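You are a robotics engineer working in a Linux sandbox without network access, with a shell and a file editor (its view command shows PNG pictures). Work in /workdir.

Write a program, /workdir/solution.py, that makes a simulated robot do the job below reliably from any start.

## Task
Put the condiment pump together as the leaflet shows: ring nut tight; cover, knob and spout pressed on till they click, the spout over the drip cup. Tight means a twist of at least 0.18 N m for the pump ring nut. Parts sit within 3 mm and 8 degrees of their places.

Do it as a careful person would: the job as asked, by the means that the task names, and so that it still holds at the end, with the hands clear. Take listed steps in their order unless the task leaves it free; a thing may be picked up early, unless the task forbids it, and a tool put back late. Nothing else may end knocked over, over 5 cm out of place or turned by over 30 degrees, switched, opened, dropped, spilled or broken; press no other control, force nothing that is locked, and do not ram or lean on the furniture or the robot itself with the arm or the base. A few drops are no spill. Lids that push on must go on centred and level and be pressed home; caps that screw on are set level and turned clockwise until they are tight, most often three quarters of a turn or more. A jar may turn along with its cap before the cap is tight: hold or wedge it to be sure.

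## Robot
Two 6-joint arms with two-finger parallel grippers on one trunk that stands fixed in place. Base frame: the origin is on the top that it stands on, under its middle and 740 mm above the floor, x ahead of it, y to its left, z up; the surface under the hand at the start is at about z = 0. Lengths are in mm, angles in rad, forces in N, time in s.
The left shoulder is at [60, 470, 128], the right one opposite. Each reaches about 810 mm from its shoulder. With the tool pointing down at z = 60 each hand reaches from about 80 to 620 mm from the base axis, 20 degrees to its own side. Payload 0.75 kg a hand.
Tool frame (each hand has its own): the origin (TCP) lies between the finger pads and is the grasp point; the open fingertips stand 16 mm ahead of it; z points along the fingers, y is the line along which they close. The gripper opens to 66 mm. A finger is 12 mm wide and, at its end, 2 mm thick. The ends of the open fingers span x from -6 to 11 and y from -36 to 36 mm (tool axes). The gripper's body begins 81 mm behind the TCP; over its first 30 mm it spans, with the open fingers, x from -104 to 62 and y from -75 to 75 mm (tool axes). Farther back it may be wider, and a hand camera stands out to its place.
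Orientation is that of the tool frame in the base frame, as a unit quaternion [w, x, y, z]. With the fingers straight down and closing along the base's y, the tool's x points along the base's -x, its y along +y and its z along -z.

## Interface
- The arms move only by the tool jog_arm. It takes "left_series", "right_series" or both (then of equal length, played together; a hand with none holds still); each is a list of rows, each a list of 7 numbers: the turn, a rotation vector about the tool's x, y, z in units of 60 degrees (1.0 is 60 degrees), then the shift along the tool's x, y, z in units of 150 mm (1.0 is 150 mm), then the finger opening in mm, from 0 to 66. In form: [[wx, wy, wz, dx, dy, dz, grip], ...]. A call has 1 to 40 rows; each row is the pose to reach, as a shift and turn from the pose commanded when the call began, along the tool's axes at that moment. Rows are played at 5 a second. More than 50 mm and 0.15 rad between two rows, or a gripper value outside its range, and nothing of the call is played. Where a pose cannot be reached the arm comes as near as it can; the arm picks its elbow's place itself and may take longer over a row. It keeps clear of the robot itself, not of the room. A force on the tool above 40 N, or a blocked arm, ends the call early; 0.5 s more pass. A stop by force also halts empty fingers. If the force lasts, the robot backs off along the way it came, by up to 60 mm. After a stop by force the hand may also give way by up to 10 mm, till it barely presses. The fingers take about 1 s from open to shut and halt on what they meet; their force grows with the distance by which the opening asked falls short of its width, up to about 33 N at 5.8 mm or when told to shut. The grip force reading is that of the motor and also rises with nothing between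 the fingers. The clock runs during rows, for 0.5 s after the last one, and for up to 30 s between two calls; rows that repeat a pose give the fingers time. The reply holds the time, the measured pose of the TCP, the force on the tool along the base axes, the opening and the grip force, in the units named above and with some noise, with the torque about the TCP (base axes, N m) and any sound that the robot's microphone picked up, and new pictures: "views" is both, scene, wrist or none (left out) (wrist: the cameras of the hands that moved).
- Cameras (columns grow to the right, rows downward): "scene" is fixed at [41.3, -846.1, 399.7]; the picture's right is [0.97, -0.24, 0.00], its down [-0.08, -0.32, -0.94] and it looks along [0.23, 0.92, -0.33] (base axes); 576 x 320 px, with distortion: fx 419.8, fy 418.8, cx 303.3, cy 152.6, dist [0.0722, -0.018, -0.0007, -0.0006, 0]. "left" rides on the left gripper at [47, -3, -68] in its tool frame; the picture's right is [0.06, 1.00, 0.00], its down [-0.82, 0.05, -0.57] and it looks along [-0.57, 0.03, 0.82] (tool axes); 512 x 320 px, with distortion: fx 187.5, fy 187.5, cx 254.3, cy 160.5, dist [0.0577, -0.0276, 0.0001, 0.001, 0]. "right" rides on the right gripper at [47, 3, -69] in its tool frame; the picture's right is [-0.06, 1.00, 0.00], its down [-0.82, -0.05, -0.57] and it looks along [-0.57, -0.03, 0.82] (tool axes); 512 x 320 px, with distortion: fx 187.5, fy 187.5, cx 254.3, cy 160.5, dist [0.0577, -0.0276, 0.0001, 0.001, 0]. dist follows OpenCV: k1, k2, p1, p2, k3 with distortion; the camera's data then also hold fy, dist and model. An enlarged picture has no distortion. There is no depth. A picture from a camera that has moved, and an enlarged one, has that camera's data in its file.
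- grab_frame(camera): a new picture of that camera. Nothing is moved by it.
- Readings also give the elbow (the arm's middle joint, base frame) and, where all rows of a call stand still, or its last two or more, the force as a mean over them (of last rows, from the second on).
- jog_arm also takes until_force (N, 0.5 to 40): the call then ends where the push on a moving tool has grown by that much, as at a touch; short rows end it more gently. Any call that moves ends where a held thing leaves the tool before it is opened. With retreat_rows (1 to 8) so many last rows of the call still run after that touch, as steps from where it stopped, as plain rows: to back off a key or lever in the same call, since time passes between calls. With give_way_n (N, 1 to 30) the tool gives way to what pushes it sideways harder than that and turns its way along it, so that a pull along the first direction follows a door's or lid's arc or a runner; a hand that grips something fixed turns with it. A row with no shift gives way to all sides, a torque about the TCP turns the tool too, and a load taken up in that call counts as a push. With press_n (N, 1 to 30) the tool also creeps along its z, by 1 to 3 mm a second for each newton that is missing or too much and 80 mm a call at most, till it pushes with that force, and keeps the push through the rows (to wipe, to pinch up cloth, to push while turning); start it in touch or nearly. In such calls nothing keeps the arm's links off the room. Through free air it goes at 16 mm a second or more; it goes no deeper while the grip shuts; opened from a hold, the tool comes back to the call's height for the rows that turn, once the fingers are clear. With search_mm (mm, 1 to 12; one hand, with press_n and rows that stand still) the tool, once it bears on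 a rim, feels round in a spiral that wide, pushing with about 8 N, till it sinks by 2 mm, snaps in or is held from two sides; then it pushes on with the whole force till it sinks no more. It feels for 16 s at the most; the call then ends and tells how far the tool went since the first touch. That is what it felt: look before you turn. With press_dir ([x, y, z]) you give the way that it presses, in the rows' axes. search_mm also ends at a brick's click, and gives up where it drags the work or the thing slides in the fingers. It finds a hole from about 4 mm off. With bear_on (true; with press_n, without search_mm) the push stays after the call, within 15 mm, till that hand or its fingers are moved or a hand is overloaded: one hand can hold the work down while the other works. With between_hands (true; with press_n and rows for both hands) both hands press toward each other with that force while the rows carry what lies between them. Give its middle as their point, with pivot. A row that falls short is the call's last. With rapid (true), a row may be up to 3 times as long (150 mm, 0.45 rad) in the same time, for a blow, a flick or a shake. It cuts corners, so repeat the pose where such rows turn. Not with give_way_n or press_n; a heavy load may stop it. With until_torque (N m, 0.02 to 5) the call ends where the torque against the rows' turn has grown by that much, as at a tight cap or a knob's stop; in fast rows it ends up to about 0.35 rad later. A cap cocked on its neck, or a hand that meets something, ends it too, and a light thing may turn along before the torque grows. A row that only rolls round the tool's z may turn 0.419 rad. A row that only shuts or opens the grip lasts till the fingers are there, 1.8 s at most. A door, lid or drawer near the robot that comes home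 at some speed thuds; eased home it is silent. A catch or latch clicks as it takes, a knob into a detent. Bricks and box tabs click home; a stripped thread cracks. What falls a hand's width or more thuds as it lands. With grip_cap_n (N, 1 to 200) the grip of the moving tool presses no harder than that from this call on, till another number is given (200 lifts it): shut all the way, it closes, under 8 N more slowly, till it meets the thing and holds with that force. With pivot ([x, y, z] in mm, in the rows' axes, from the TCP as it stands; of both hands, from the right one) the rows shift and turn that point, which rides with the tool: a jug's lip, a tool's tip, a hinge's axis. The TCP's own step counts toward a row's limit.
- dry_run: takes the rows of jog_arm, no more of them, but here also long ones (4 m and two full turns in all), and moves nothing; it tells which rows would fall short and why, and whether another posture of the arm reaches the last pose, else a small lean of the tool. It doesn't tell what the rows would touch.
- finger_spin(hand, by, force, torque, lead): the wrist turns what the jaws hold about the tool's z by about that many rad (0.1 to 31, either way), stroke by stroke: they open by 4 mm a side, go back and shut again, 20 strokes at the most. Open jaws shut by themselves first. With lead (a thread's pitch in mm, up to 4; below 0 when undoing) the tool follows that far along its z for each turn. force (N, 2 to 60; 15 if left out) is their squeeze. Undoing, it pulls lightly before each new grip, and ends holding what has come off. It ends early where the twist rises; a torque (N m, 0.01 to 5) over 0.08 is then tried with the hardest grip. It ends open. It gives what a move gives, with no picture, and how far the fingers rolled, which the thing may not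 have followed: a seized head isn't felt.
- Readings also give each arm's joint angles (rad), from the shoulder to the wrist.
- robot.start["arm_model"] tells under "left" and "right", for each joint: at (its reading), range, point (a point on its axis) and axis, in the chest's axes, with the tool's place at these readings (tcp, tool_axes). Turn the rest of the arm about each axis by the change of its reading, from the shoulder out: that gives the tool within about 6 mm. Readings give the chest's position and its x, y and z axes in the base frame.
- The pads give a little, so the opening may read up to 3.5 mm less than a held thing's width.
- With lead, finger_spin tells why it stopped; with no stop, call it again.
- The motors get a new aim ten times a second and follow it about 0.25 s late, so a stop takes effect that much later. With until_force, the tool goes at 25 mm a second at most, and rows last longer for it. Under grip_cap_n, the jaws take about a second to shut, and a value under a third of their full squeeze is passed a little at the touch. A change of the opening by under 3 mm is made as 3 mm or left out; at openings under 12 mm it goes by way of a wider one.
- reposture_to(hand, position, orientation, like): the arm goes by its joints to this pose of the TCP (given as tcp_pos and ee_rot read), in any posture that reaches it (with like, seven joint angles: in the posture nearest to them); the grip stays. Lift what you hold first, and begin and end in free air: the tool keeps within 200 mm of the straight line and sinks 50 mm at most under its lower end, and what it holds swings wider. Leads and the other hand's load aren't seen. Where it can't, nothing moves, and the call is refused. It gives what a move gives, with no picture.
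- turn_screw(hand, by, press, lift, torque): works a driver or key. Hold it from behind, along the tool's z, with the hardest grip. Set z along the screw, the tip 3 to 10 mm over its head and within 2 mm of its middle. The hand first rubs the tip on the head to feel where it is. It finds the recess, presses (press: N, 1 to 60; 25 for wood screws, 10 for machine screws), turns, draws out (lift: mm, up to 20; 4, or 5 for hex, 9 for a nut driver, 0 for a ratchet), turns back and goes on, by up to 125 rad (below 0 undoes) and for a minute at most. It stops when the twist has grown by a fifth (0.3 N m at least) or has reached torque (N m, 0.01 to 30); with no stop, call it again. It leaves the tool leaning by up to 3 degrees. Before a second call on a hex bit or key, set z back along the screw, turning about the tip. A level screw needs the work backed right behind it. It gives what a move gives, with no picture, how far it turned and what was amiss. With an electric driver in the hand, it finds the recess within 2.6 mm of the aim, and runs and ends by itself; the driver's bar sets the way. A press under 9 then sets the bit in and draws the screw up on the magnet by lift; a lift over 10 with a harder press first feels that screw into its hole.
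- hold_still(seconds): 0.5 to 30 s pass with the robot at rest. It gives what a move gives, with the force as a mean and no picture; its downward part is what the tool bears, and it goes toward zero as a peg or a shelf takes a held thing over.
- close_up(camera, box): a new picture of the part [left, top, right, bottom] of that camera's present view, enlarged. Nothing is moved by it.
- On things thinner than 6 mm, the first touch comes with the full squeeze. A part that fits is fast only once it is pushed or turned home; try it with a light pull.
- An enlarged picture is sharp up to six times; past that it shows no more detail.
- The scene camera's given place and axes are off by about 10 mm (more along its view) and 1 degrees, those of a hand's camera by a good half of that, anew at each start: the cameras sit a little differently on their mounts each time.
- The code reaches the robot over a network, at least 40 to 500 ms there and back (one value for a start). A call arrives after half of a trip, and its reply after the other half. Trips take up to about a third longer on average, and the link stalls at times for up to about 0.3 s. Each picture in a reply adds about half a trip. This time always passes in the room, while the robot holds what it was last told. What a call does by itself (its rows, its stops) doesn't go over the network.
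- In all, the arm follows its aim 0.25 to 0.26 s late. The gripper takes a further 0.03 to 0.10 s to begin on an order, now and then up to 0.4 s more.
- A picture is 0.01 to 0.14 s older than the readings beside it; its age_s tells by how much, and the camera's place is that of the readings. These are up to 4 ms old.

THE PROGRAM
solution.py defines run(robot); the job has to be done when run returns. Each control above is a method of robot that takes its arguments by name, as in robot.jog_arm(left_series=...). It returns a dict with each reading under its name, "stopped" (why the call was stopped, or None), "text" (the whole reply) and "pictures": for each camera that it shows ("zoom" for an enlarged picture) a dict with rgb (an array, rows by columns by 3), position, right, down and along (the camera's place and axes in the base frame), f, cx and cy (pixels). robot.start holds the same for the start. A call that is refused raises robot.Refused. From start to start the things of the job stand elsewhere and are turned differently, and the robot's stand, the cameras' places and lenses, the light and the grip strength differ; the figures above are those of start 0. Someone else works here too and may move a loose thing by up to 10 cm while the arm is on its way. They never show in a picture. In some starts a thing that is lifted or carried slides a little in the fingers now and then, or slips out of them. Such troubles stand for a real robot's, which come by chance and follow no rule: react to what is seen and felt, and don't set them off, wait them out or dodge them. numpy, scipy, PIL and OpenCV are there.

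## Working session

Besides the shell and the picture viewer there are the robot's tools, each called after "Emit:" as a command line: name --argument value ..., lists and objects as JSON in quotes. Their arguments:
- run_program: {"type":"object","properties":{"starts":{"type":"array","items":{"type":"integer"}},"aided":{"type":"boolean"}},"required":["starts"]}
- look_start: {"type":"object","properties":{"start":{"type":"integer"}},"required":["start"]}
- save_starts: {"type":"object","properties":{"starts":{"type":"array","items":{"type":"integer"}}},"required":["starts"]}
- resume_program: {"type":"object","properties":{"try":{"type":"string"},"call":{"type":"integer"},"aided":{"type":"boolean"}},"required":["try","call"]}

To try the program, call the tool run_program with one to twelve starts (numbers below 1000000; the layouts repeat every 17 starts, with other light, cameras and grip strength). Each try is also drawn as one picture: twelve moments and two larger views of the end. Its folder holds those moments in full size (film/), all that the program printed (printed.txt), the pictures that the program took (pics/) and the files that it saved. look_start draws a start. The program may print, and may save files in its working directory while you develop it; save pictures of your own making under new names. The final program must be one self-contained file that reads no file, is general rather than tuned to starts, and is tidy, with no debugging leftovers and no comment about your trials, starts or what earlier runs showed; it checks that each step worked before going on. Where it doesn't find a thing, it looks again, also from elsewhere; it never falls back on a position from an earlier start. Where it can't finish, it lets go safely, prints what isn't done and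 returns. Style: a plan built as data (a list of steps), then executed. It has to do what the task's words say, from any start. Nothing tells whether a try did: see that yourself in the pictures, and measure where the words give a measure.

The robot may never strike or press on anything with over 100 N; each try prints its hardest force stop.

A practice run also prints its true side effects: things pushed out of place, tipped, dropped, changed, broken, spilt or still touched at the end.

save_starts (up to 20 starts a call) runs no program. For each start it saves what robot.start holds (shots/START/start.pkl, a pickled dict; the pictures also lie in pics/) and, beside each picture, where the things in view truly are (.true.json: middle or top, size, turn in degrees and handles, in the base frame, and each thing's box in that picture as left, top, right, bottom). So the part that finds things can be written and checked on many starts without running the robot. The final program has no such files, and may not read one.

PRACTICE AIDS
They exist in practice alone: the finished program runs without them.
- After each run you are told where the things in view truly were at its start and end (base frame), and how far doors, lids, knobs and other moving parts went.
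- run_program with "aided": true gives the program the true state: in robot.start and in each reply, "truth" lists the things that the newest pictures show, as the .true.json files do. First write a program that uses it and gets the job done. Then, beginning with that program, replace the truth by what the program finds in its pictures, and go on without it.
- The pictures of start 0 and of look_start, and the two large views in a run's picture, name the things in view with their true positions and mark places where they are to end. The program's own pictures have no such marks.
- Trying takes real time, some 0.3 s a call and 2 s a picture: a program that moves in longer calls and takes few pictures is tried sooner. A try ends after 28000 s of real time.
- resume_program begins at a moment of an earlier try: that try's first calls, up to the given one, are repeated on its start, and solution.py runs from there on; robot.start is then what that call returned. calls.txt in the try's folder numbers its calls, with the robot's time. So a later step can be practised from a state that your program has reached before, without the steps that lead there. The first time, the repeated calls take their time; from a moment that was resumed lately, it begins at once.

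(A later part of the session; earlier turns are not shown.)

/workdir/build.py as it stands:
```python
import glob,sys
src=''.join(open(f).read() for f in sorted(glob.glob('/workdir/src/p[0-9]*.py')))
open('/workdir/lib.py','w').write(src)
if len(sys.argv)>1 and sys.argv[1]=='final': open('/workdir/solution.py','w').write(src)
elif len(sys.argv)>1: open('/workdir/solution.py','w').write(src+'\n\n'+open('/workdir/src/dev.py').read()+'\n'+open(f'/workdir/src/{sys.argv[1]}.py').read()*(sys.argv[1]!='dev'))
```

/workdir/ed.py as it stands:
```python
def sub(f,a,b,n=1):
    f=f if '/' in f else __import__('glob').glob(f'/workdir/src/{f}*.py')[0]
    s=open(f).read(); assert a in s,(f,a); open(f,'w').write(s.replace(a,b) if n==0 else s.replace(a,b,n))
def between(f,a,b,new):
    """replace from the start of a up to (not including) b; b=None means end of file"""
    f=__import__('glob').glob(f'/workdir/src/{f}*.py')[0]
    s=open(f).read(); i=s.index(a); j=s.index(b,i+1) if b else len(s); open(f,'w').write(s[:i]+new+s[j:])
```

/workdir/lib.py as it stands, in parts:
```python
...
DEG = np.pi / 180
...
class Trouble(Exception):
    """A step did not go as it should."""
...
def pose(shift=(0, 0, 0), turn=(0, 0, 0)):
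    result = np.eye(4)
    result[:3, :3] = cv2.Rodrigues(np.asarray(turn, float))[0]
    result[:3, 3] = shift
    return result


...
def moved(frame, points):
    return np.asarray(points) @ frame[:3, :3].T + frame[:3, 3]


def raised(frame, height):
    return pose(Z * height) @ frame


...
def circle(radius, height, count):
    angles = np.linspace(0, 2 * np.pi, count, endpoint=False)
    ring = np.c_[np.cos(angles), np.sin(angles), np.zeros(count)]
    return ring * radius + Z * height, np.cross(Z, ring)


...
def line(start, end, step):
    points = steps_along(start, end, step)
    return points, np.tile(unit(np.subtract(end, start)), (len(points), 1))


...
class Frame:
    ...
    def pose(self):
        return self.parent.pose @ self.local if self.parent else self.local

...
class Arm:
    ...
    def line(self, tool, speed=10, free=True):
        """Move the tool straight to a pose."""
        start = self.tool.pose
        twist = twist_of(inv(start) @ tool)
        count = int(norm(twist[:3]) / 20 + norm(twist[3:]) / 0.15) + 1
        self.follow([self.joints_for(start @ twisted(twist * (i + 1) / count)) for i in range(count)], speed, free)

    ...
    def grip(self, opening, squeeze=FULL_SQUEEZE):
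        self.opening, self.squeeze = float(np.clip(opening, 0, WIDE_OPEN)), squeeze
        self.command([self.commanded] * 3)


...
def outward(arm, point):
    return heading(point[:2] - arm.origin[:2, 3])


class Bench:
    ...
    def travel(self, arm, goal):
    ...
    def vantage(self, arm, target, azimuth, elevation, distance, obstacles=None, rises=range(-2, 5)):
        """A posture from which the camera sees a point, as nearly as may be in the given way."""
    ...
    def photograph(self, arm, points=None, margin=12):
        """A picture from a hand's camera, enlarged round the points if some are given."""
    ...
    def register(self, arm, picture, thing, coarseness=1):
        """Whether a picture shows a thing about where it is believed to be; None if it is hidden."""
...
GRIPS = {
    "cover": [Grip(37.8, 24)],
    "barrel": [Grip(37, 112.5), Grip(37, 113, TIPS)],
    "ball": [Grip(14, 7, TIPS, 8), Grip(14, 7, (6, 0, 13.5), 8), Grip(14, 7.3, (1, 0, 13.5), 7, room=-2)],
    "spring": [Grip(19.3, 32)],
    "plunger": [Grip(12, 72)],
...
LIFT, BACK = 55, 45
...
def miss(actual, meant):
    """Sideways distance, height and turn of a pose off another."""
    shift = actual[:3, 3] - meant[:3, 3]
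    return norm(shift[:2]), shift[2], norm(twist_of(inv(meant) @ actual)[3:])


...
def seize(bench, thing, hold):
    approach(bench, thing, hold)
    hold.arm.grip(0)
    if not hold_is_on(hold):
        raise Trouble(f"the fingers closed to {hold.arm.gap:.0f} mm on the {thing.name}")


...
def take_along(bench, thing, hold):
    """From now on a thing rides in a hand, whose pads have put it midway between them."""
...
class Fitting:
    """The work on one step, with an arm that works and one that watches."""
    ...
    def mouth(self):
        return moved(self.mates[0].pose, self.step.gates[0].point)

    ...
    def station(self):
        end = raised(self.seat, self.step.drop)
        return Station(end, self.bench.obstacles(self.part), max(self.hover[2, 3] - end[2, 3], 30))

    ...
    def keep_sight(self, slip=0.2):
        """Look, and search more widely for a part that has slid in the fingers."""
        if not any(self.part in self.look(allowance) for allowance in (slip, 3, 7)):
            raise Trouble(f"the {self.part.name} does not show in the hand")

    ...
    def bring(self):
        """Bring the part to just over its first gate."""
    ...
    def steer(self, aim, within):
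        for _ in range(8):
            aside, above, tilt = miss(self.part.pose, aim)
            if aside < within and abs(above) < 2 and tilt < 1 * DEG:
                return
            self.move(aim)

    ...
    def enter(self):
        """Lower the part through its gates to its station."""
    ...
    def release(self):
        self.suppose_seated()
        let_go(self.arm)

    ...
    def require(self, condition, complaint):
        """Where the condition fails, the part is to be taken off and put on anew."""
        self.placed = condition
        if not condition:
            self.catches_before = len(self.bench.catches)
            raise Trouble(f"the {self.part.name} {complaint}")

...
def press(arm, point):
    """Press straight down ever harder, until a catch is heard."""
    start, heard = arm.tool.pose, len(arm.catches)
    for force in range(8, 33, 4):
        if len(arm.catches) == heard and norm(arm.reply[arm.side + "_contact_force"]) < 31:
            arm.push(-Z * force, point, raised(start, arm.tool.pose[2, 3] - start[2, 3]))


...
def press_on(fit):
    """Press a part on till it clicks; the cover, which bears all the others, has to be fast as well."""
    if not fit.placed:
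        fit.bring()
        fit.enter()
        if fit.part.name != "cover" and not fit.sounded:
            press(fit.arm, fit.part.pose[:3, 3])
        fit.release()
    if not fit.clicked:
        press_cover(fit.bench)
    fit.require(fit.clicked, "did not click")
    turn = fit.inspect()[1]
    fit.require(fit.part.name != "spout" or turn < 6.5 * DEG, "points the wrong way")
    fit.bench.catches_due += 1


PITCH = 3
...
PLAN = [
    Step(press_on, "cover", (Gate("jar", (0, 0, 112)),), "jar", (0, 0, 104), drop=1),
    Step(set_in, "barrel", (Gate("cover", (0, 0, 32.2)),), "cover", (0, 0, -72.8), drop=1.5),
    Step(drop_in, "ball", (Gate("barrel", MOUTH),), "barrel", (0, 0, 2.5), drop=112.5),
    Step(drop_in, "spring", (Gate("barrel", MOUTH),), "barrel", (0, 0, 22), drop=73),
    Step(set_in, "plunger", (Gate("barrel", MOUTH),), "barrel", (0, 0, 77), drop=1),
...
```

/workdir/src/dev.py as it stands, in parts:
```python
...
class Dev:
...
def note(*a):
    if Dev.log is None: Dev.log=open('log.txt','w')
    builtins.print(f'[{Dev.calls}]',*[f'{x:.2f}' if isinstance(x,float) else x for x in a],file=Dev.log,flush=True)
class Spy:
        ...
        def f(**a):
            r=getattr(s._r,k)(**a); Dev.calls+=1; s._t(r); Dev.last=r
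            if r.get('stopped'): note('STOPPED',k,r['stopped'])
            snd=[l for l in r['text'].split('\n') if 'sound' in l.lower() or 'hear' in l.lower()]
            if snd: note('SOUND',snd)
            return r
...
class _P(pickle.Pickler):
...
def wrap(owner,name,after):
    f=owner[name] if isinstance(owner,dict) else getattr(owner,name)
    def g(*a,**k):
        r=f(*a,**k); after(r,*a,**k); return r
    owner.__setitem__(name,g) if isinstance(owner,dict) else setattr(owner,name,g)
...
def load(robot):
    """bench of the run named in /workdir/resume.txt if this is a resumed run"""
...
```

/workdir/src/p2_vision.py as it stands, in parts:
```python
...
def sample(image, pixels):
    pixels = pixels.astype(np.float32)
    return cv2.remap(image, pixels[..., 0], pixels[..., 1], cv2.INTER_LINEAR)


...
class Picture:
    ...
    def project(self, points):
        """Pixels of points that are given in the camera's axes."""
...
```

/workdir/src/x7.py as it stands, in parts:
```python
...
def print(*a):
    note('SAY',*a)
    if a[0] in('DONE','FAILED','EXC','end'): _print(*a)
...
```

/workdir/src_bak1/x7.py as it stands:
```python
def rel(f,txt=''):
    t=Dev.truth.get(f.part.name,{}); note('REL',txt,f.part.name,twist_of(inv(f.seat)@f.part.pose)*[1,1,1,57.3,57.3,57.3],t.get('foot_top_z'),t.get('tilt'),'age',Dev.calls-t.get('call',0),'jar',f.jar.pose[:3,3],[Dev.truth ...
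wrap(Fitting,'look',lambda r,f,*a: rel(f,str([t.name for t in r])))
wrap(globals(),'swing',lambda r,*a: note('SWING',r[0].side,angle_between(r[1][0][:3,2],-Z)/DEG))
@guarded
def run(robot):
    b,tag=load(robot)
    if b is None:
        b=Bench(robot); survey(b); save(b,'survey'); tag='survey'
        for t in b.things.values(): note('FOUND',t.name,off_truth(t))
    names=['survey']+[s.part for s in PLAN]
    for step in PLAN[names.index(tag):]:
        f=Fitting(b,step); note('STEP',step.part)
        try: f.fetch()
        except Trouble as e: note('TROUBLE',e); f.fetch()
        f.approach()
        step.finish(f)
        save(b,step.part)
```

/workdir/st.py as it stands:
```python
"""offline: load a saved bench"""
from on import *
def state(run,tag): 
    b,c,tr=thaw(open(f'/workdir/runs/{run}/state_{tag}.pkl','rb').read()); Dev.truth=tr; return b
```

View /workdir/v/a.png

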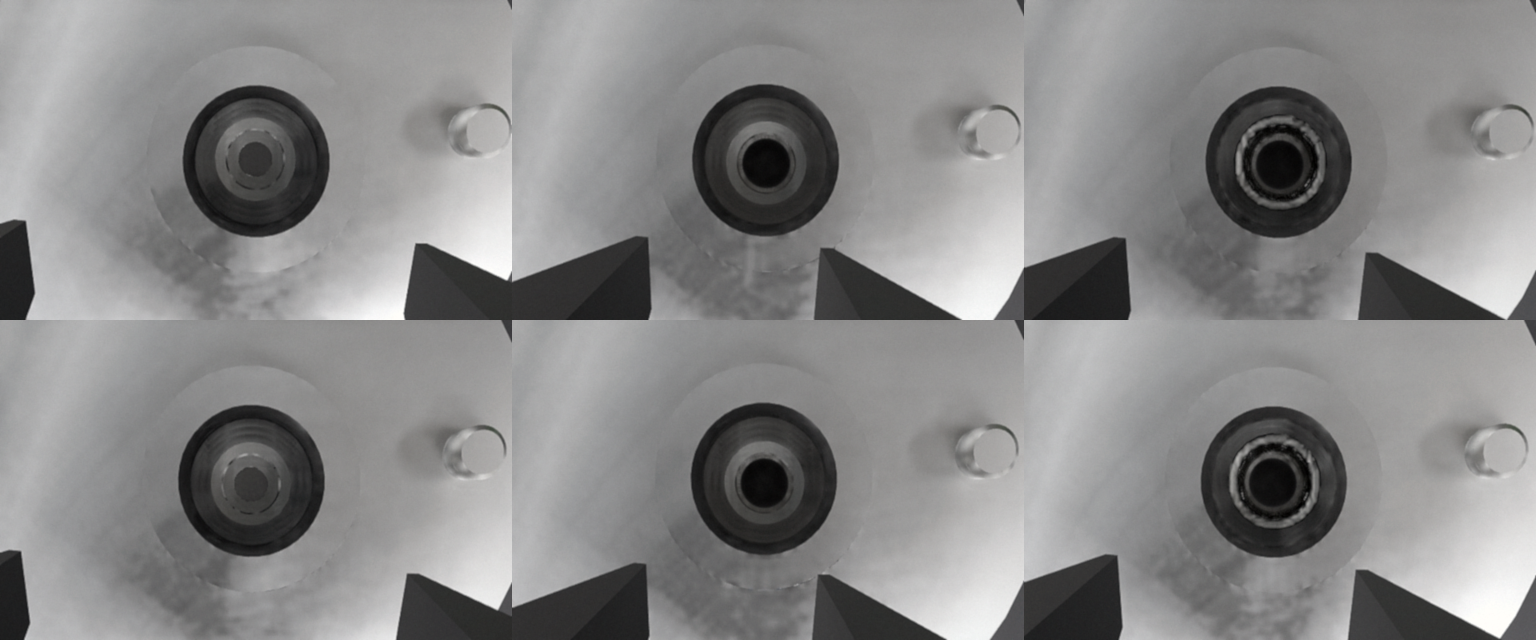

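```bash
cd /workdir; cat src/p2_vision.py | head -90; cat > e.py <<'E'
from ed import *
between('p8','def drop_in(fit):','def press(arm, point):','''RINGS = {"ball": (7, 9.3, 4), "spring": (54, 8.85, 6.9)}


def contrast_in_barrel(fit):
    """Seen from straight above, a part in the barrel shows a bright ring round a dark one; how much brighter it is."""
    bench, arm, (height, *radii) = fit.bench, fit.arm, RINGS[fit.part.name]
    bench.travel(arm, bench.vantage(arm, fit.mouth, outward(arm, fit.mouth) + np.pi, 90 * DEG, 130, rises=[0]))
    for _ in range(2):
        arm.line(pose((fit.mouth - arm.camera.pose[:3, 3]) * (1, 1, 0)) @ arm.tool.pose)
        picture = bench.photograph(arm, fit.mouth + circle(19, 0, 12)[0], 4)
        bench.register(arm, picture, fit.base)
    rings = [moved(inv(arm.camera.pose) @ fit.seat, circle(radius, height, 48)[0]) for radius in radii]
    bright, dark = (np.median(sample(picture.smooth, picture.project(ring)[None])) for ring in rings)
    return bright / (dark + 1)


def drop_in(fit):
    """Let a part fall down the barrel."""
    if not fit.placed:
        fit.bring()
        if fit.station.pose[2, 3] < fit.mouth[2] - 5:
            fit.enter()
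        else:
            fit.steer(fit.station.pose, 1.2)
            fit.keep_sight()
            fit.require(miss(fit.part.pose, fit.station.pose)[0] < 3, "is not over the barrel")
        fit.release()
    fit.require(contrast_in_barrel(fit) > 1.5, "does not show in the barrel")


''')
E
python e.py; python build.py x7; cat > t11.py <<'E'
from st import *
import cv2
for tag in('empty','ball','spring'):
    im=cv2.imread(f'runs/044_start23/peer_{tag}1.png').astype(np.float32); g=cv2.GaussianBlur(im,(0,0),1).mean(2)
    m=(g[40:280,150:360]<90); ys,xs=np.nonzero(m[:200]); cx,cy=(xs.min()+xs.max())/2+150,(ys.min()+ys.max())/2+40
    print(tag,cx,cy,(xs.max()-xs.min())/2)
    import scipy.ndimage as nd
    cy=163; a=np.linspace(0,6.28,60)
    cx={'empty':251,'ball':253,'spring':250}[tag]
    print([int(np.median(nd.map_coordinates(g,[cy+r*np.sin(a),cx+r*np.cos(a)],order=1))) for r in range(0,70,3)])
E
python t11.py
```

```text
# ---------------------------------------------------------------- pictures

def sample(image, pixels):
    pixels = pixels.astype(np.float32)
    return cv2.remap(image, pixels[..., 0], pixels[..., 1], cv2.INTER_LINEAR)


def camera_pose(data):
    result = pose(data["position"])
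    result[:3, :3] = Rotation.from_matrix(np.c_[data["right"], data["down"], data["along"]]).as_matrix()
    return result


def colour_cast(data):
    """The colour in which a camera shows grey, which most of a wide view is."""
    colours = data["rgb"].reshape(-1, 3).astype(np.float32)
    colours = colours[(colours.max(1) > 15) & (colours.max(1) < 245)]
    return np.median(colours / colours.mean(1, keepdims=True), axis=0)


class Picture:
    """A picture with its lens, and the edges in it."""
    DIRECTIONS = 8

    def __init__(self, data, cast):
        self.rgb = data["rgb"] / cast
        self.size = np.array(self.rgb.shape[1::-1])
        self.focal = np.array([data["f"], data.get("fy", data["f"])])
        self.middle = np.array([data["cx"], data["cy"]])
        self.distortion = data.get("dist")
        self.maps = {}

    def project(self, points):
        """Pixels of points that are given in the camera's axes."""
        flat = points[..., :2] / np.maximum(points[..., 2:], 1)
        if self.distortion is not None:
            k1, k2, p1, p2, _ = self.distortion
            square = np.minimum((flat ** 2).sum(-1, keepdims=True), 2.8)
            mixed = 2 * flat @ (p2, p1)
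            flat = flat * (1 + k1 * square + k2 * square ** 2 + mixed[..., None]) + square * (p2, p1)
        return flat * self.focal + self.middle

    def shows(self, points, border=3):
        pixels = self.project(points)
        return (points[..., 2] > 15) & ((pixels > border) & (pixels < self.size - 1 - border)).all(-1)

    def normals(self, points, tangents):
        pixels = self.project(points)
        return pixels, unit(self.project(points + 0.05 * tangents) - pixels)[..., ::-1] * (-1, 1)

    @cached_property
    def smooth(self):
        return cv2.GaussianBlur(self.rgb.astype(np.float32), (0, 0), 1.0)

    @cached_property
    def gradients(self):
        return [cv2.Sobel(self.smooth, -1, *order, scale=1 / 8) for order in ((1, 0), (0, 1))]

    @cached_property
    def faint(self):
        """Edge strength that just stands out from the grain."""
        return max(2.0, 2.2 * float(np.quantile(norm(self.gradients[0][::3, ::3], axis=-1), 0.4)))

    @staticmethod
    def strength(dx, dy, nx, ny):
        across, along = dx * nx + dy * ny, dy * nx - dx * ny
        size = [np.sqrt(np.einsum("...i,...i", part, part)) for part in (across, along)]
        return np.maximum(size[0] - 0.6 * size[1], 0)

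    def nearest_edges(self, pixels, normals, gate):
        """For each pixel the offset of the likeliest edge along its normal, and a weight up to 1."""
        reach = int(2.5 * gate) + 3
        offsets = np.arange(-reach, reach + 1)
        places = pixels[:, None] + offsets[:, None] * normals[:, None]
        profile = self.strength(*[sample(g, places) for g in self.gradients], *normals.T[:, :, None, None])
        before, peak, after = profile[:, :-2], profile[:, 1:-1], profile[:, 2:]
        exact = offsets[1:-1] + np.clip((before - after) / np.minimum(before - 2 * peak + after, -1e-6) / 2, -1, 1)
        weight = ((peak >= before) & (peak > after)) * peak ** 2 / (peak ** 2 + self.faint ** 2)
        weight = weight * np.exp(-0.5 * (exact / gate) ** 2)
        best = np.arange(len(pixels)), weight.argmax(1)
        return exact[best], weight[best]

    def edge_map(self, slack):
        """For each direction, how surely such an edge runs within slack pixels of each pixel."""
        if slack not in self.maps:
            if slack == 0:
                angles = np.arange(self.DIRECTIONS) * np.pi / self.DIRECTIONS
                layers = [self.strength(*self.gradients, float(np.cos(a)), float(np.sin(a))) ** 2 for a in angles]
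empty 251.0 160.5 73.0
[53, 53, 54, 54, 54, 56, 68, 70, 71, 77, 82, 76, 75, 73, 52, 46, 46, 46, 45, 48, 40, 30, 29, 31]
ball 251.5 159.5 72.5
[13, 13, 14, 12, 11, 9, 9, 12, 34, 66, 71, 75, 75, 71, 48, 41, 41, 41, 42, 44, 39, 35, 33, 36]
spring 249.5 161.5 72.5
[15, 15, 14, 14, 14, 12, 12, 18, 38, 49, 33, 18, 31, 81, 106, 77, 48, 50, 51, 53, 56, 48, 43, 41]
```

```bash
cd /workdir; cat > e.py <<'E'
from ed import *
between('p8','    rings = [moved(inv(arm.camera.pose) @ fit.seat','def drop_in(fit):','''    rings = np.array([[circle(radius + offset, height, 48)[0] for offset in np.linspace(-0.8, 0.8, 5)] for radius in radii])
    pixels = picture.project(moved(inv(arm.camera.pose) @ fit.seat, rings))
    bright, dark = (sample(picture.smooth, band).mean(-1) for band in pixels)
    return np.median(bright.max(0)) / (np.median(dark.min(0)) + 1)


''')
sub('p8','contrast_in_barrel(fit) > 1.5','contrast_in_barrel(fit) > 2.3')
E
python e.py; cat >> src/x7.py <<'E'
wrap(globals(),'contrast_in_barrel',lambda r,f: note('CONTRAST',f.part.name,float(r)))
E
python build.py x7; cat > t11.py <<'E'
from st import *
import cv2, types
for tag in('empty','ball','spring'):
  for step in PLAN[2:4]:
    b=state('044_start23','peer_'+tag); fit=Fitting(b,step); arm=fit.arm
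    rgb=cv2.imread(f'runs/044_start23/peer_{tag}1.png')[...,::-1]
    import json,glob
    fs=sorted(glob.glob('runs/044_start23/pics/*.png')); f=min(fs,key=lambda f:np.abs(cv2.imread(f)[...,::-1].astype(float)[:320,:512]-rgb).mean() if cv2.imread(f).shape==rgb.shape else 999)
    d=json.load(open(f[:-4]+'.json')); d['rgb']=rgb
    b.travel=lambda *a:None; arm.line=lambda *a:None; b.photograph=lambda *a:arm.picture(d)
    print(tag,step.part,contrast_in_barrel(fit))
E
python t11.py; sed -n 1,75p src/p1_shapes.py
```

```text
empty ball 1.5511233
empty spring 1.0335275
ball ball 7.569617
ball spring 1.1536874
spring ball 3.875356
spring spring 6.3392634
"""Assemble the condiment pump with two arms.

The hand cameras match outline models of the parts to the edges in their pictures. One Kalman
filter turns these matches into the places of the parts and the errors of the arms. PLAN, at the
end of the file, lists the leaflet's steps; each is carried out, checked and, if need be, repeated.

Lengths are in mm and angles in rad. A pose is a 4 x 4 matrix, a twist is a shift and a turn.
"""
from contextlib import suppress
from dataclasses import dataclass, replace
from functools import cache, cached_property, partial
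from itertools import islice, product

import cv2
import numpy as np
from numpy.linalg import inv, norm
from scipy.spatial import ConvexHull, cKDTree
from scipy.spatial.transform import Rotation

DEG = np.pi / 180
X, Y, Z = np.eye(3)
EXACT = np.zeros((6, 6))


class Trouble(Exception):
    """A step did not go as it should."""


class FellShort(Trouble):
    """The robot did not take an arm all the way, to keep it clear of itself."""


# ---------------------------------------------------------------- geometry

def pose(shift=(0, 0, 0), turn=(0, 0, 0)):
    result = np.eye(4)
    result[:3, :3] = cv2.Rodrigues(np.asarray(turn, float))[0]
    result[:3, 3] = shift
    return result


def turned(axis, angle):
    return pose(turn=axis * angle)


def twisted(twist):
    return pose(twist[:3], twist[3:])


def twist_of(frame):
    return np.r_[frame[:3, 3], Rotation.from_matrix(frame[:3, :3]).as_rotvec()]


def moved(frame, points):
    return np.asarray(points) @ frame[:3, :3].T + frame[:3, 3]


def raised(frame, height):
    return pose(Z * height) @ frame


def backed(tool, distance):
    return tool @ pose(-Z * distance)


def unit(vectors):
    return vectors / np.maximum(norm(vectors, axis=-1, keepdims=True), 1e-9)


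def wrapped(angle):
    return (angle + np.pi) % (2 * np.pi) - np.pi


def heading(vector):
    return np.arctan2(vector[1], vector[0])
```

```bash
cd /workdir; grep -h -B2 "STOPPED" runs/0[2-4]*/log.txt | grep -B2 -E "STOPPED.*(left the|slip|held|lost|no longer)" | grep -v "^--" | sed 's/  */ /g' | cut -c1-200 | head -20; grep -l -E "STOPPED.*(left the|slip|held|lost|no longer)" runs/0*/log.txt; echo; grep -h "SAY" runs/04[0-3]*/log.txt | grep -v -E "DONE|end |FAILED" | sed -E 's/^\[[0-9]+\] SAY //; s/[0-9]+/N/g' | cut -c1-90 | sort | uniq -c | sort -rn | head -20
```

```text
[582] TORQ [-0.19 0.64 0.52] F [-6.8 -4.9 10.6] lag5 38 q5 0.01 43.20
[583] TORQ [ 0.37 -0.02 0.59] F [-12.3 -7.7 5. ] lag5 23 q5 0.42 35.20
[584] STOPPED jog_arm stopped in row 7 (right hand): the held thing left the tool; the commanded pose is now the measured one
[554] line r to [ 384.3 -270.8 98.1] err [1.18 1.05 0.18] rot [-0.12 -0.12 0.25] F [ 3.5 2.8 -1.9] gap 10.70 Tz -0.01
[555] line r to [ 385.5 -269.8 116.3] err [ 0.08 0.62 -0.57] rot [-0.16 0.08 0.3 ] F [ 2.9 2.5 -0.2] gap 10.70 Tz -0.02
[556] STOPPED jog_arm stopped in row 8 (right hand): the held thing left the tool; the commanded pose is now the measured one
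[933] grip r 0.00 -> 17.60 29.60
[934] match 658 r spout q 0.68 n 158 tw [ 0.43 0.39 0.17 0.27 -0.28 -0.5 ] chi 0.95 t 0.08
[935] STOPPED jog_arm stopped in row 6 (right hand): the held thing left the tool; the commanded pose is now the measured one
runs/028_start4/log.txt
runs/040_start1/log.txt
runs/041_start8/log.txt

     12 knob: the left arm was stopped: stopped in row N (left hand): the force on the tool passed
      6 spout: no free way for the right arm
      6 ball: no hand can get at the ball
      5 spring: the spring does not show clearly
      5 knob: the right arm was stopped: stopped in row N (right hand): the force on the tool pass
      4 spout: there is no place for the spout
      4 nut: the nut has moved
      4 cover: the left arm was stopped: stopped in row N (left hand): the force on the tool passe
      2 spout: the spout is not on its seat
      2 nut: the cover has come off
      2 ball: the ball has moved
      1 spring: the left arm does not get through
      1 spout: the right arm was stopped: stopped in row N (right hand): the held thing left the t
      1 spout: the right arm was stopped: stopped in row N (right hand): the force on the tool pas
      1 plunger: the right arm was stopped: stopped in row N (right hand): the held thing left the
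      1 cover: the cover had to be taken anew
      1 collar: the right arm does not get through
      1 ball: the left arm fell short
      1 ball: the fingers closed to N mm on the ball
      1 The right arm stays where it is: there is no place for the spout
```

```bash
cd /workdir; rm -f resume.txt; cat > e.py <<'E'
from ed import *
sub('p8','contrast_in_barrel(fit) > 2.3','contrast_in_barrel(fit) > 2.5')
sub('p8','''    fit.bench.catches_due += 1
''','''    fit.bench.catches_due += 1
    print(f"{fit.part.name}: clicked home")
''')
E
python e.py; cat src/x7.py > src/x11.py; cat >> src/x11.py <<'E'
# injected slips
_pick=pick_up; Dev.drops=None
def pick_up(bench,thing,hold,lift=LIFT):
    if Dev.drops is None:
        rng=np.random.default_rng(int(abs(sum(bench.robot.start['left_contact_force'])*1000+bench.robot.start['pictures']['left']['rgb'].sum())))
        Dev.drops={n:rng.uniform(20,50) for n in rng.choice(list(GRIPS),3,replace=False)}; note('DROPS',Dev.drops)
    if thing.name not in Dev.drops: return _pick(bench,thing,hold,lift)
    arm=hold.arm; seize(bench,thing,hold); take_along(bench,thing,hold)
    h=Dev.drops.pop(thing.name)
    for x in (12,h-12): arm.line(raised(arm.tool.pose,x),free=False)
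    arm.grip(arm.gap+4); bench.robot.hold_still(seconds=0.5); arm.grip(0)
    if arm.gap>5: arm.grip(hold.grip.opening); arm.line(raised(arm.tool.pose,25),free=False); arm.grip(0)
    raise Trouble(f'INJECTED drop from {h:.0f}')
E
python build.py x11; python -c "import solution"
```

```text
(no output)
```

Emit:
run_program --starts '[43,45,47,48,49,68,35,44]' --aided true

```text
start 43: the program ran to its end; ended at 2841 s after 1313 calls; force stops 0; side effects: none; picture: runs/045_start43/film.png
truly, at the start (base frame, mm): pump jar middle [307.0, -53.0, 56.0], turned -112.0 degrees; pump barrel middle [321.0, 337.0, 62.0], turned -25.0 degrees; valve ball middle [144.0, 177.0, 7.0], turned 59.0 degrees; pump spring middle [371.0, 188.0, 32.0], turned 22.0 degrees; pump plunger middle [382.0, -270.0, 49.0], turned 90.0 degrees; portion collar middle [434.0, -398.0, 12.0], turned -107.0 degrees; drip cup middle [462.0, -348.0, 19.0], turned -4.0 degrees; pump cover middle [249.0, 229.0, 20.0], turned 2.0 degrees; pump ring nut middle [212.0, -248.0, 17.0], turned -139.0 degrees; pump knob middle [180.0, -335.0, 18.0], turned 86.0 degrees; pump spout middle [442.0, -473.0, 12.0], turned 156.0 degrees; blue drying tray middle [327.0, 265.0, 15.0], turned -90.0 degrees; green drying tray middle [327.0, -345.0, 8.0], turned -90.0 degrees
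truly, at the end (base frame, mm): pump jar middle [307.0, -53.0, 56.0], turned -112.0 degrees; pump barrel middle [340.0, -66.0, 89.0], turned -47.0 degrees; pump spring middle [340.0, -66.0, 81.0], turned -173.0 degrees; pump plunger middle [340.0, -66.0, 153.0], turned 131.0 degrees; portion collar middle [339.0, -66.0, 159.0], turned -129.0 degrees; drip cup middle [247.0, -28.0, 27.0], turned 95.0 degrees; pump cover middle [339.0, -66.0, 120.0], turned -112.0 degrees; pump ring nut middle [339.0, -66.0, 139.0], turned 158.0 degrees; pump knob middle [340.0, -66.0, 202.0], turned 5.0 degrees; pump spout middle [274.0, -39.0, 145.0], turned -114.0 degrees; blue drying tray middle [327.0, 265.0, 15.0], turned -90.0 degrees; green drying tray middle [327.0, -345.0, 8.0], turned -90.0 degrees
DONE
end 1313 2049

start 45: the program ran to its end; ended at 2513 s after 1170 calls; force stops 0; side effects: none; picture: runs/045_start45/film.png
truly, at the start (base frame, mm): pump jar middle [331.0, 58.0, 56.0], turned -99.0 degrees; pump barrel middle [358.0, 394.0, 62.0], turned -67.0 degrees; valve ball middle [175.0, 320.0, 11.0], turned 91.0 degrees; pump spring middle [441.0, 400.0, 32.0], turned 179.0 degrees; pump plunger middle [382.0, -220.0, 49.0], turned 90.0 degrees; portion collar middle [434.0, -336.0, 12.0], turned -176.0 degrees; drip cup middle [443.0, -271.0, 19.0], turned -82.0 degrees; pump cover middle [251.0, 264.0, 20.0], turned -113.0 degrees; pump ring nut middle [235.0, -185.0, 17.0], turned -148.0 degrees; pump knob middle [214.0, -292.0, 18.0], turned 54.0 degrees; pump spout middle [344.0, -369.0, 30.0], turned -110.0 degrees; green drying tray middle [327.0, -295.0, 8.0], turned -90.0 degrees; condiment pump leaflet middle [597.0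, 10.0, 133.0], turned -90.0 degrees; blue drying tray middle [327.0, 315.0, 15.0], turned -90.0 degrees
truly, at the end (base frame, mm): pump jar middle [331.0, 59.0, 56.0], turned -99.0 degrees; pump barrel middle [366.0, 54.0, 89.0], turned -136.0 degrees; valve ball middle [366.0, 54.0, 41.0], turned -125.0 degrees; pump spring middle [367.0, 54.0, 81.0], turned 96.0 degrees; pump plunger middle [366.0, 54.0, 153.0], turned 36.0 degrees; portion collar middle [366.0, 53.0, 159.0], turned 144.0 degrees; drip cup middle [267.0, 68.0, 27.0], turned -80.0 degrees; pump cover middle [366.0, 53.0, 120.0], turned -99.0 degrees; pump ring nut middle [366.0, 53.0, 139.0], turned 147.0 degrees; pump knob middle [366.0, 54.0, 202.0], turned -10.0 degrees; pump spout middle [296.0, 64.0, 145.0], turned -99.0 degrees; green drying tray middle [327.0, -295.0, 8.0], turned -90.0 degrees; blue drying tray middle [327.0, 315.0, 15.0], turned -90.0 degrees
DONE
end 1170 2012

start 47: the program ran to its end; ended at 2424 s after 968 calls; force stops 0; side effects: none; picture: runs/045_start47/film.png
truly, at the start (base frame, mm): pump jar middle [292.0, 28.0, 56.0], turned -77.0 degrees; pump barrel middle [424.0, 415.0, 62.0], turned 112.0 degrees; valve ball middle [246.0, 444.0, 11.0], turned 69.0 degrees; pump spring middle [405.0, 320.0, 32.0], turned -96.0 degrees; pump plunger middle [382.0, -220.0, 49.0], turned 90.0 degrees; portion collar middle [278.0, -379.0, 12.0], turned 19.0 degrees; drip cup middle [374.0, -314.0, 19.0], turned 177.0 degrees; pump cover middle [232.0, 269.0, 20.0], turned 178.0 degrees; pump ring nut middle [236.0, -205.0, 17.0], turned 3.0 degrees; pump knob middle [224.0, -278.0, 18.0], turned -2.0 degrees; pump spout middle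 [344.0, -369.0, 30.0], turned -110.0 degrees; green drying tray middle [327.0, -295.0, 8.0], turned -90.0 degrees; condiment pump leaflet middle [597.0, 10.0, 133.0], turned -90.0 degrees; blue drying tray middle [327.0, 315.0, 15.0], turned -90.0 degrees
truly, at the end (base frame, mm): pump jar middle [292.0, 28.0, 56.0], turned -77.0 degrees; pump barrel middle [326.0, 36.0, 89.0], turned 65.0 degrees; valve ball middle [326.0, 36.0, 41.0], turned -148.0 degrees; pump spring middle [327.0, 36.0, 81.0], turned -59.0 degrees; pump plunger middle [326.0, 36.0, 153.0], turned 118.0 degrees; portion collar middle [326.0, 36.0, 159.0], turned -73.0 degrees; drip cup middle [230.0, 14.0, 27.0], turned -14.0 degrees; pump cover middle [326.0, 36.0, 120.0], turned -78.0 degrees; pump ring nut middle [326.0, 36.0, 139.0], turned -120.0 degrees; pump knob middle [326.0, 36.0, 202.0], turned -79.0 degrees; pump spout middle [258.0, 20.0, 145.0], turned -76.0 degrees; blue drying tray middle [327.0, 315.0, 15.0], turned -90.0 degrees; green drying tray middle [327.0, -295.0, 8.0], turned -90.0 degrees
DONE
end 968 1783

start 48: the program ran to its end; ended at 5323 s after 1738 calls; force stops 0; side effects: none; picture: runs/045_start48/film.png
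truly, at the start (base frame, mm): pump jar middle [317.0, -2.0, 56.0], turned -111.0 degrees; pump barrel middle [392.0, 266.0, 62.0], turned 96.0 degrees; pump spring middle [446.0, 432.0, 32.0], turned 149.0 degrees; pump plunger middle [382.0, -220.0, 49.0], turned 90.0 degrees; portion collar middle [467.0, -234.0, 12.0], turned -4.0 degrees; drip cup middle [452.0, -376.0, 19.0], turned -95.0 degrees; pump cover middle [272.0, 265.0, 20.0], turned -55.0 degrees; pump ring nut middle [237.0, -220.0, 17.0], turned -90.0 degrees; pump knob middle [179.0, -324.0, 18.0], turned 131.0 degrees; pump spout middle [344.0, -369.0, 30.0], turned -110.0 degrees; condiment pump leaflet middle [597.0, 10.0, 133.0], turned -90.0 degrees; green drying tray middle [327.0, -295.0, 8.0], turned -90.0 degrees; blue drying tray middle [327.0, 315.0, 15.0], turned -90.0 degrees
truly, at the end (base frame, mm): pump jar middle [317.0, -2.0, 56.0], turned -111.0 degrees; pump barrel middle [349.0, -15.0, 89.0], turned 53.0 degrees; valve ball middle [349.0, -15.0, 41.0], turned 17.0 degrees; pump spring middle [349.0, -15.0, 81.0], turned -170.0 degrees; portion collar middle [349.0, -15.0, 159.0], turned -132.0 degrees; drip cup middle [257.0, 21.0, 27.0], turned 4.0 degrees; pump cover middle [349.0, -15.0, 120.0], turned -111.0 degrees; pump ring nut middle [349.0, -15.0, 139.0], turned 161.0 degrees; pump knob middle [349.0, -15.0, 202.0], turned 33.0 degrees; pump spout middle [338.0, -364.0, 22.0], turned -114.0 degrees; green drying tray middle [327.0, -295.0, 8.0], turned -90.0 degrees; blue drying tray middle [328.0, 315.0, 15.0], turned -90.0 degrees
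FAILED giving up on the spout
end 1738 4171

start 49: the program ran to its end; ended at 2250 s after 961 calls; force stops 0; side effects: none; picture: runs/045_start49/film.png
truly, at the start (base frame, mm): pump jar middle [286.0, -6.0, 56.0], turned -96.0 degrees; pump barrel middle [474.0, 398.0, 62.0], turned -41.0 degrees; valve ball middle [175.0, 402.0, 11.0], turned 66.0 degrees; pump spring middle [402.0, 317.0, 32.0], turned -151.0 degrees; pump plunger middle [382.0, -220.0, 49.0], turned 90.0 degrees; portion collar middle [304.0, -250.0, 12.0], turned 7.0 degrees; drip cup middle [382.0, -305.0, 19.0], turned -1.0 degrees; pump cover middle [272.0, 265.0, 20.0], turned -55.0 degrees; pump ring nut middle [237.0, -220.0, 17.0], turned -90.0 degrees; pump knob middle [199.0, -296.0, 18.0], turned -99.0 degrees; pump spout middle [344.0, -369.0, 30.0], turned -110.0 degrees; green drying tray middle [327.0, -295.0, 8.0], turned -90.0 degrees; condiment pump leaflet middle [597.0, 10.0, 133.0], turned -90.0 degrees; blue drying tray middle [327.0, 315.0, 15.0], turned -90.0 degrees
truly, at the end (base frame, mm): pump jar middle [286.0, -7.0, 56.0], turned -96.0 degrees; pump barrel middle [321.0, -10.0, 89.0], turned -91.0 degrees; valve ball middle [321.0, -10.0, 41.0], turned 2.0 degrees; pump spring middle [322.0, -10.0, 81.0], turned -73.0 degrees; pump plunger middle [321.0, -10.0, 153.0], turned 114.0 degrees; portion collar middle [321.0, -10.0, 159.0], turned -121.0 degrees; drip cup middle [221.0, 0.0, 27.0], turned 142.0 degrees; pump cover middle [321.0, -10.0, 120.0], turned -96.0 degrees; pump ring nut middle [321.0, -10.0, 139.0], turned 159.0 degrees; pump knob middle [321.0, -10.0, 202.0], turned 152.0 degrees; pump spout middle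 [251.0, -2.0, 145.0], turned -96.0 degrees; blue drying tray middle [327.0, 315.0, 15.0], turned -90.0 degrees; green drying tray middle [327.0, -295.0, 8.0], turned -90.0 degrees
DONE
end 961 1812

start 68: the program ran to its end; ended at 2219 s after 1124 calls; force stops 0; side effects: none; picture: runs/045_start68/film.png
truly, at the start (base frame, mm): pump jar middle [285.0, 31.0, 56.0], turned -115.0 degrees; pump barrel middle [390.0, 241.0, 62.0], turned -124.0 degrees; valve ball middle [146.0, 372.0, 7.0], turned 72.0 degrees; pump spring middle [372.0, 428.0, 32.0], turned 151.0 degrees; pump plunger middle [382.0, -220.0, 49.0], turned 90.0 degrees; portion collar middle [315.0, -286.0, 12.0], turned 153.0 degrees; drip cup middle [414.0, -305.0, 19.0], turned 70.0 degrees; pump cover middle [249.0, 284.0, 20.0], turned -107.0 degrees; pump ring nut middle [204.0, -225.0, 17.0], turned 57.0 degrees; pump knob middle [237.0, -356.0, 18.0], turned -2.0 degrees; pump spout middle [344.0, -369.0, 30.0], turned -110.0 degrees; green drying tray middle [327.0, -295.0, 8.0], turned -90.0 degrees; condiment pump leaflet middle [597.0, 10.0, 133.0], turned -90.0 degrees; blue drying tray middle [327.0, 315.0, 15.0], turned -90.0 degrees
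truly, at the end (base frame, mm): pump jar middle [285.0, 31.0, 56.0], turned -114.0 degrees; valve ball middle [317.0, 16.0, 41.0], turned 133.0 degrees; pump spring middle [316.0, 15.0, 81.0], turned -114.0 degrees; pump plunger middle [316.0, 16.0, 153.0], turned 126.0 degrees; portion collar middle [316.0, 15.0, 159.0], turned 54.0 degrees; drip cup middle [226.0, 58.0, 27.0], turned 106.0 degrees; pump cover middle [316.0, 16.0, 120.0], turned -115.0 degrees; pump ring nut middle [316.0, 16.0, 139.0], turned -57.0 degrees; pump knob middle [316.0, 16.0, 202.0], turned -100.0 degrees; pump spout middle [253.0, 47.0, 145.0], turned -117.0 degrees; blue drying tray middle [327.0, 315.0, 15.0], turned -90.0 degrees; green drying tray middle [327.0, -295.0, 8.0], turned -90.0 degrees
DONE
end 1124 1727

start 35: the program ran to its end; ended at 769 s after 345 calls; force stops 0; side effects: none; picture: runs/045_start35/film.png
truly, at the start (base frame, mm): pump jar middle [339.0, -60.0, 56.0], turned -120.0 degrees; pump barrel middle [330.0, 333.0, 62.0], turned -90.0 degrees; pump spring middle [408.0, 247.0, 32.0], turned 83.0 degrees; pump plunger middle [382.0, -270.0, 49.0], turned 90.0 degrees; portion collar middle [279.0, -418.0, 12.0], turned -29.0 degrees; drip cup middle [429.0, -393.0, 19.0], turned 11.0 degrees; pump cover middle [221.0, 206.0, 20.0], turned -1.0 degrees; pump ring nut middle [274.0, -275.0, 17.0], turned 120.0 degrees; pump knob middle [184.0, -341.0, 18.0], turned 35.0 degrees; pump spout middle [399.0, -490.0, 15.0], turned -99.0 degrees; green drying tray middle [327.0, -345.0, 8.0], turned -90.0 degrees; blue drying tray middle [327.0, 265.0, 15.0], turned -90.0 degrees
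truly, at the end (base frame, mm): pump jar middle [339.0, -60.0, 56.0], turned -120.0 degrees; pump barrel middle [369.0, -78.0, 89.0], turned -60.0 degrees; valve ball middle [369.0, -78.0, 41.0], turned 77.0 degrees; pump spring middle [408.0, 247.0, 32.0], turned 83.0 degrees; pump plunger middle [382.0, -270.0, 49.0], turned 90.0 degrees; portion collar middle [279.0, -418.0, 12.0], turned -29.0 degrees; drip cup middle [429.0, -393.0, 19.0], turned 11.0 degrees; pump cover middle [369.0, -78.0, 120.0], turned -120.0 degrees; pump ring nut middle [274.0, -275.0, 17.0], turned 120.0 degrees; pump knob middle [184.0, -341.0, 18.0], turned 35.0 degrees; pump spout middle [399.0, -490.0, 15.0], turned -99.0 degrees; blue drying tray middle [327.0, 265.0, 15.0], turned -90.0 degrees; green drying tray middle [327.0, -345.0, 8.0], turned -90.0 degrees
FAILED giving up on the ball
end 345 609

start 44: the program ran to its end; ended at 2584 s after 1021 calls; force stops 0; side effects: none; picture: runs/045_start44/film.png
truly, at the start (base frame, mm): pump jar middle [367.0, 7.0, 56.0], turned -78.0 degrees; pump barrel middle [417.0, 416.0, 62.0], turned 34.0 degrees; pump spring middle [462.0, 363.0, 32.0], turned -99.0 degrees; pump plunger middle [382.0, -220.0, 49.0], turned 90.0 degrees; portion collar middle [290.0, -391.0, 12.0], turned -46.0 degrees; drip cup middle [322.0, -305.0, 19.0], turned 90.0 degrees; pump cover middle [272.0, 265.0, 20.0], turned -55.0 degrees; pump ring nut middle [74.0, -182.0, 13.0], turned 127.0 degrees; pump knob middle [180.0, -341.0, 18.0], turned -117.0 degrees; pump spout middle [384.0, -455.0, 9.0], turned 54.0 degrees; green drying tray middle [327.0, -295.0, 8.0], turned -90.0 degrees; blue drying tray middle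 [327.0, 315.0, 15.0], turned -90.0 degrees
truly, at the end (base frame, mm): pump jar middle [367.0, 7.0, 56.0], turned -77.0 degrees; pump barrel middle [400.0, 14.0, 89.0], turned -45.0 degrees; pump spring middle [401.0, 14.0, 81.0], turned 178.0 degrees; pump plunger middle [401.0, 14.0, 153.0], turned 140.0 degrees; portion collar middle [401.0, 14.0, 159.0], turned -154.0 degrees; drip cup middle [304.0, -6.0, 27.0], turned 102.0 degrees; pump cover middle [401.0, 14.0, 120.0], turned -77.0 degrees; pump ring nut middle [401.0, 14.0, 139.0], turned 52.0 degrees; pump knob middle [401.0, 14.0, 202.0], turned 166.0 degrees; pump spout middle [332.0, -1.0, 145.0], turned -77.0 degrees; blue drying tray middle [327.0, 315.0, 15.0], turned -90.0 degrees; green drying tray middle [327.0, -295.0, 8.0], turned -90.0 degrees
DONE
end 1021 1967
```

```bash
cd /workdir; for d in runs/045_*; do echo "== ${d##*_}: $(grep CONTRAST $d/log.txt | cut -d' ' -f3- | tr '\n' ' ') $(grep -E 'SOUND' $d/log.txt | grep -c pop) pops $(grep 'tight at' $d/log.txt | cut -d' ' -f6)"; grep -E "SAY" $d/log.txt | grep -vE "SAY (end|DONE)|clicked home|tight at" | sed -E 's/  */ /g; s/ SAY//' | cut -c1-80 | head -12; done
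```

```text
== start35:  0 pops 
[147] cover: INJECTED drop from 41
[341] ball: no place for the left camera
[341] ball: no place for the left camera
[341] ball: no place for the left camera
[341] ball: no place for the left camera
[341] ball: no place for the left camera
[341] ball: no place for the left camera
[341] FAILED giving up on the ball
== start43: ball 7.51 spring 6.15  0 pops 0.65
[450] ball: INJECTED drop from 37
[600] plunger: INJECTED drop from 30
[685] nut: INJECTED drop from 48
[1058] knob: the knob is nowhere to be seen
== start44: ball 5.59 spring 3.73  0 pops 0.73
[379] plunger: INJECTED drop from 34
[751] knob: INJECTED drop from 39
[832] cup: INJECTED drop from 42
== start45: ball 7.62 spring 10.91  1 pops 0.45
[268] ball: INJECTED drop from 24
[714] knob: INJECTED drop from 46
[820] cup: INJECTED drop from 23
[1025] spout: the spout did not click
[1111] spout: the spout did not click
== start47: ball 7.52 spring 3.84  0 pops 0.52
[135] cover: the cover has moved
[299] ball: INJECTED drop from 25
[497] nut: INJECTED drop from 37
[824] cup: INJECTED drop from 39
== start48: ball 5.50 spring 3.61  0 pops 0.71
[239] barrel: INJECTED drop from 32
[391] spring: INJECTED drop from 32
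[725] collar: the collar has moved
[931] spout: INJECTED drop from 37
[1100] spout: the spout is nowhere to be seen
[1253] spout: the spout is nowhere to be seen
[1411] spout: the spout is nowhere to be seen
[1573] spout: the spout is nowhere to be seen
[1734] spout: the spout is nowhere to be seen
[1734] FAILED giving up on the spout
== start49: ball 8.10 spring 5.24  0 pops 0.40
[153] cover: INJECTED drop from 35
[784] cup: INJECTED drop from 31
[888] spout: INJECTED drop from 30
== start68: ball 8.24 spring 6.31  0 pops 0.67
[158] cover: INJECTED drop from 25
[194] cover: the left arm was stopped: stopped in row 12 (left hand): the held t
[328] barrel: INJECTED drop from 35
[473] spring: INJECTED drop from 43
```

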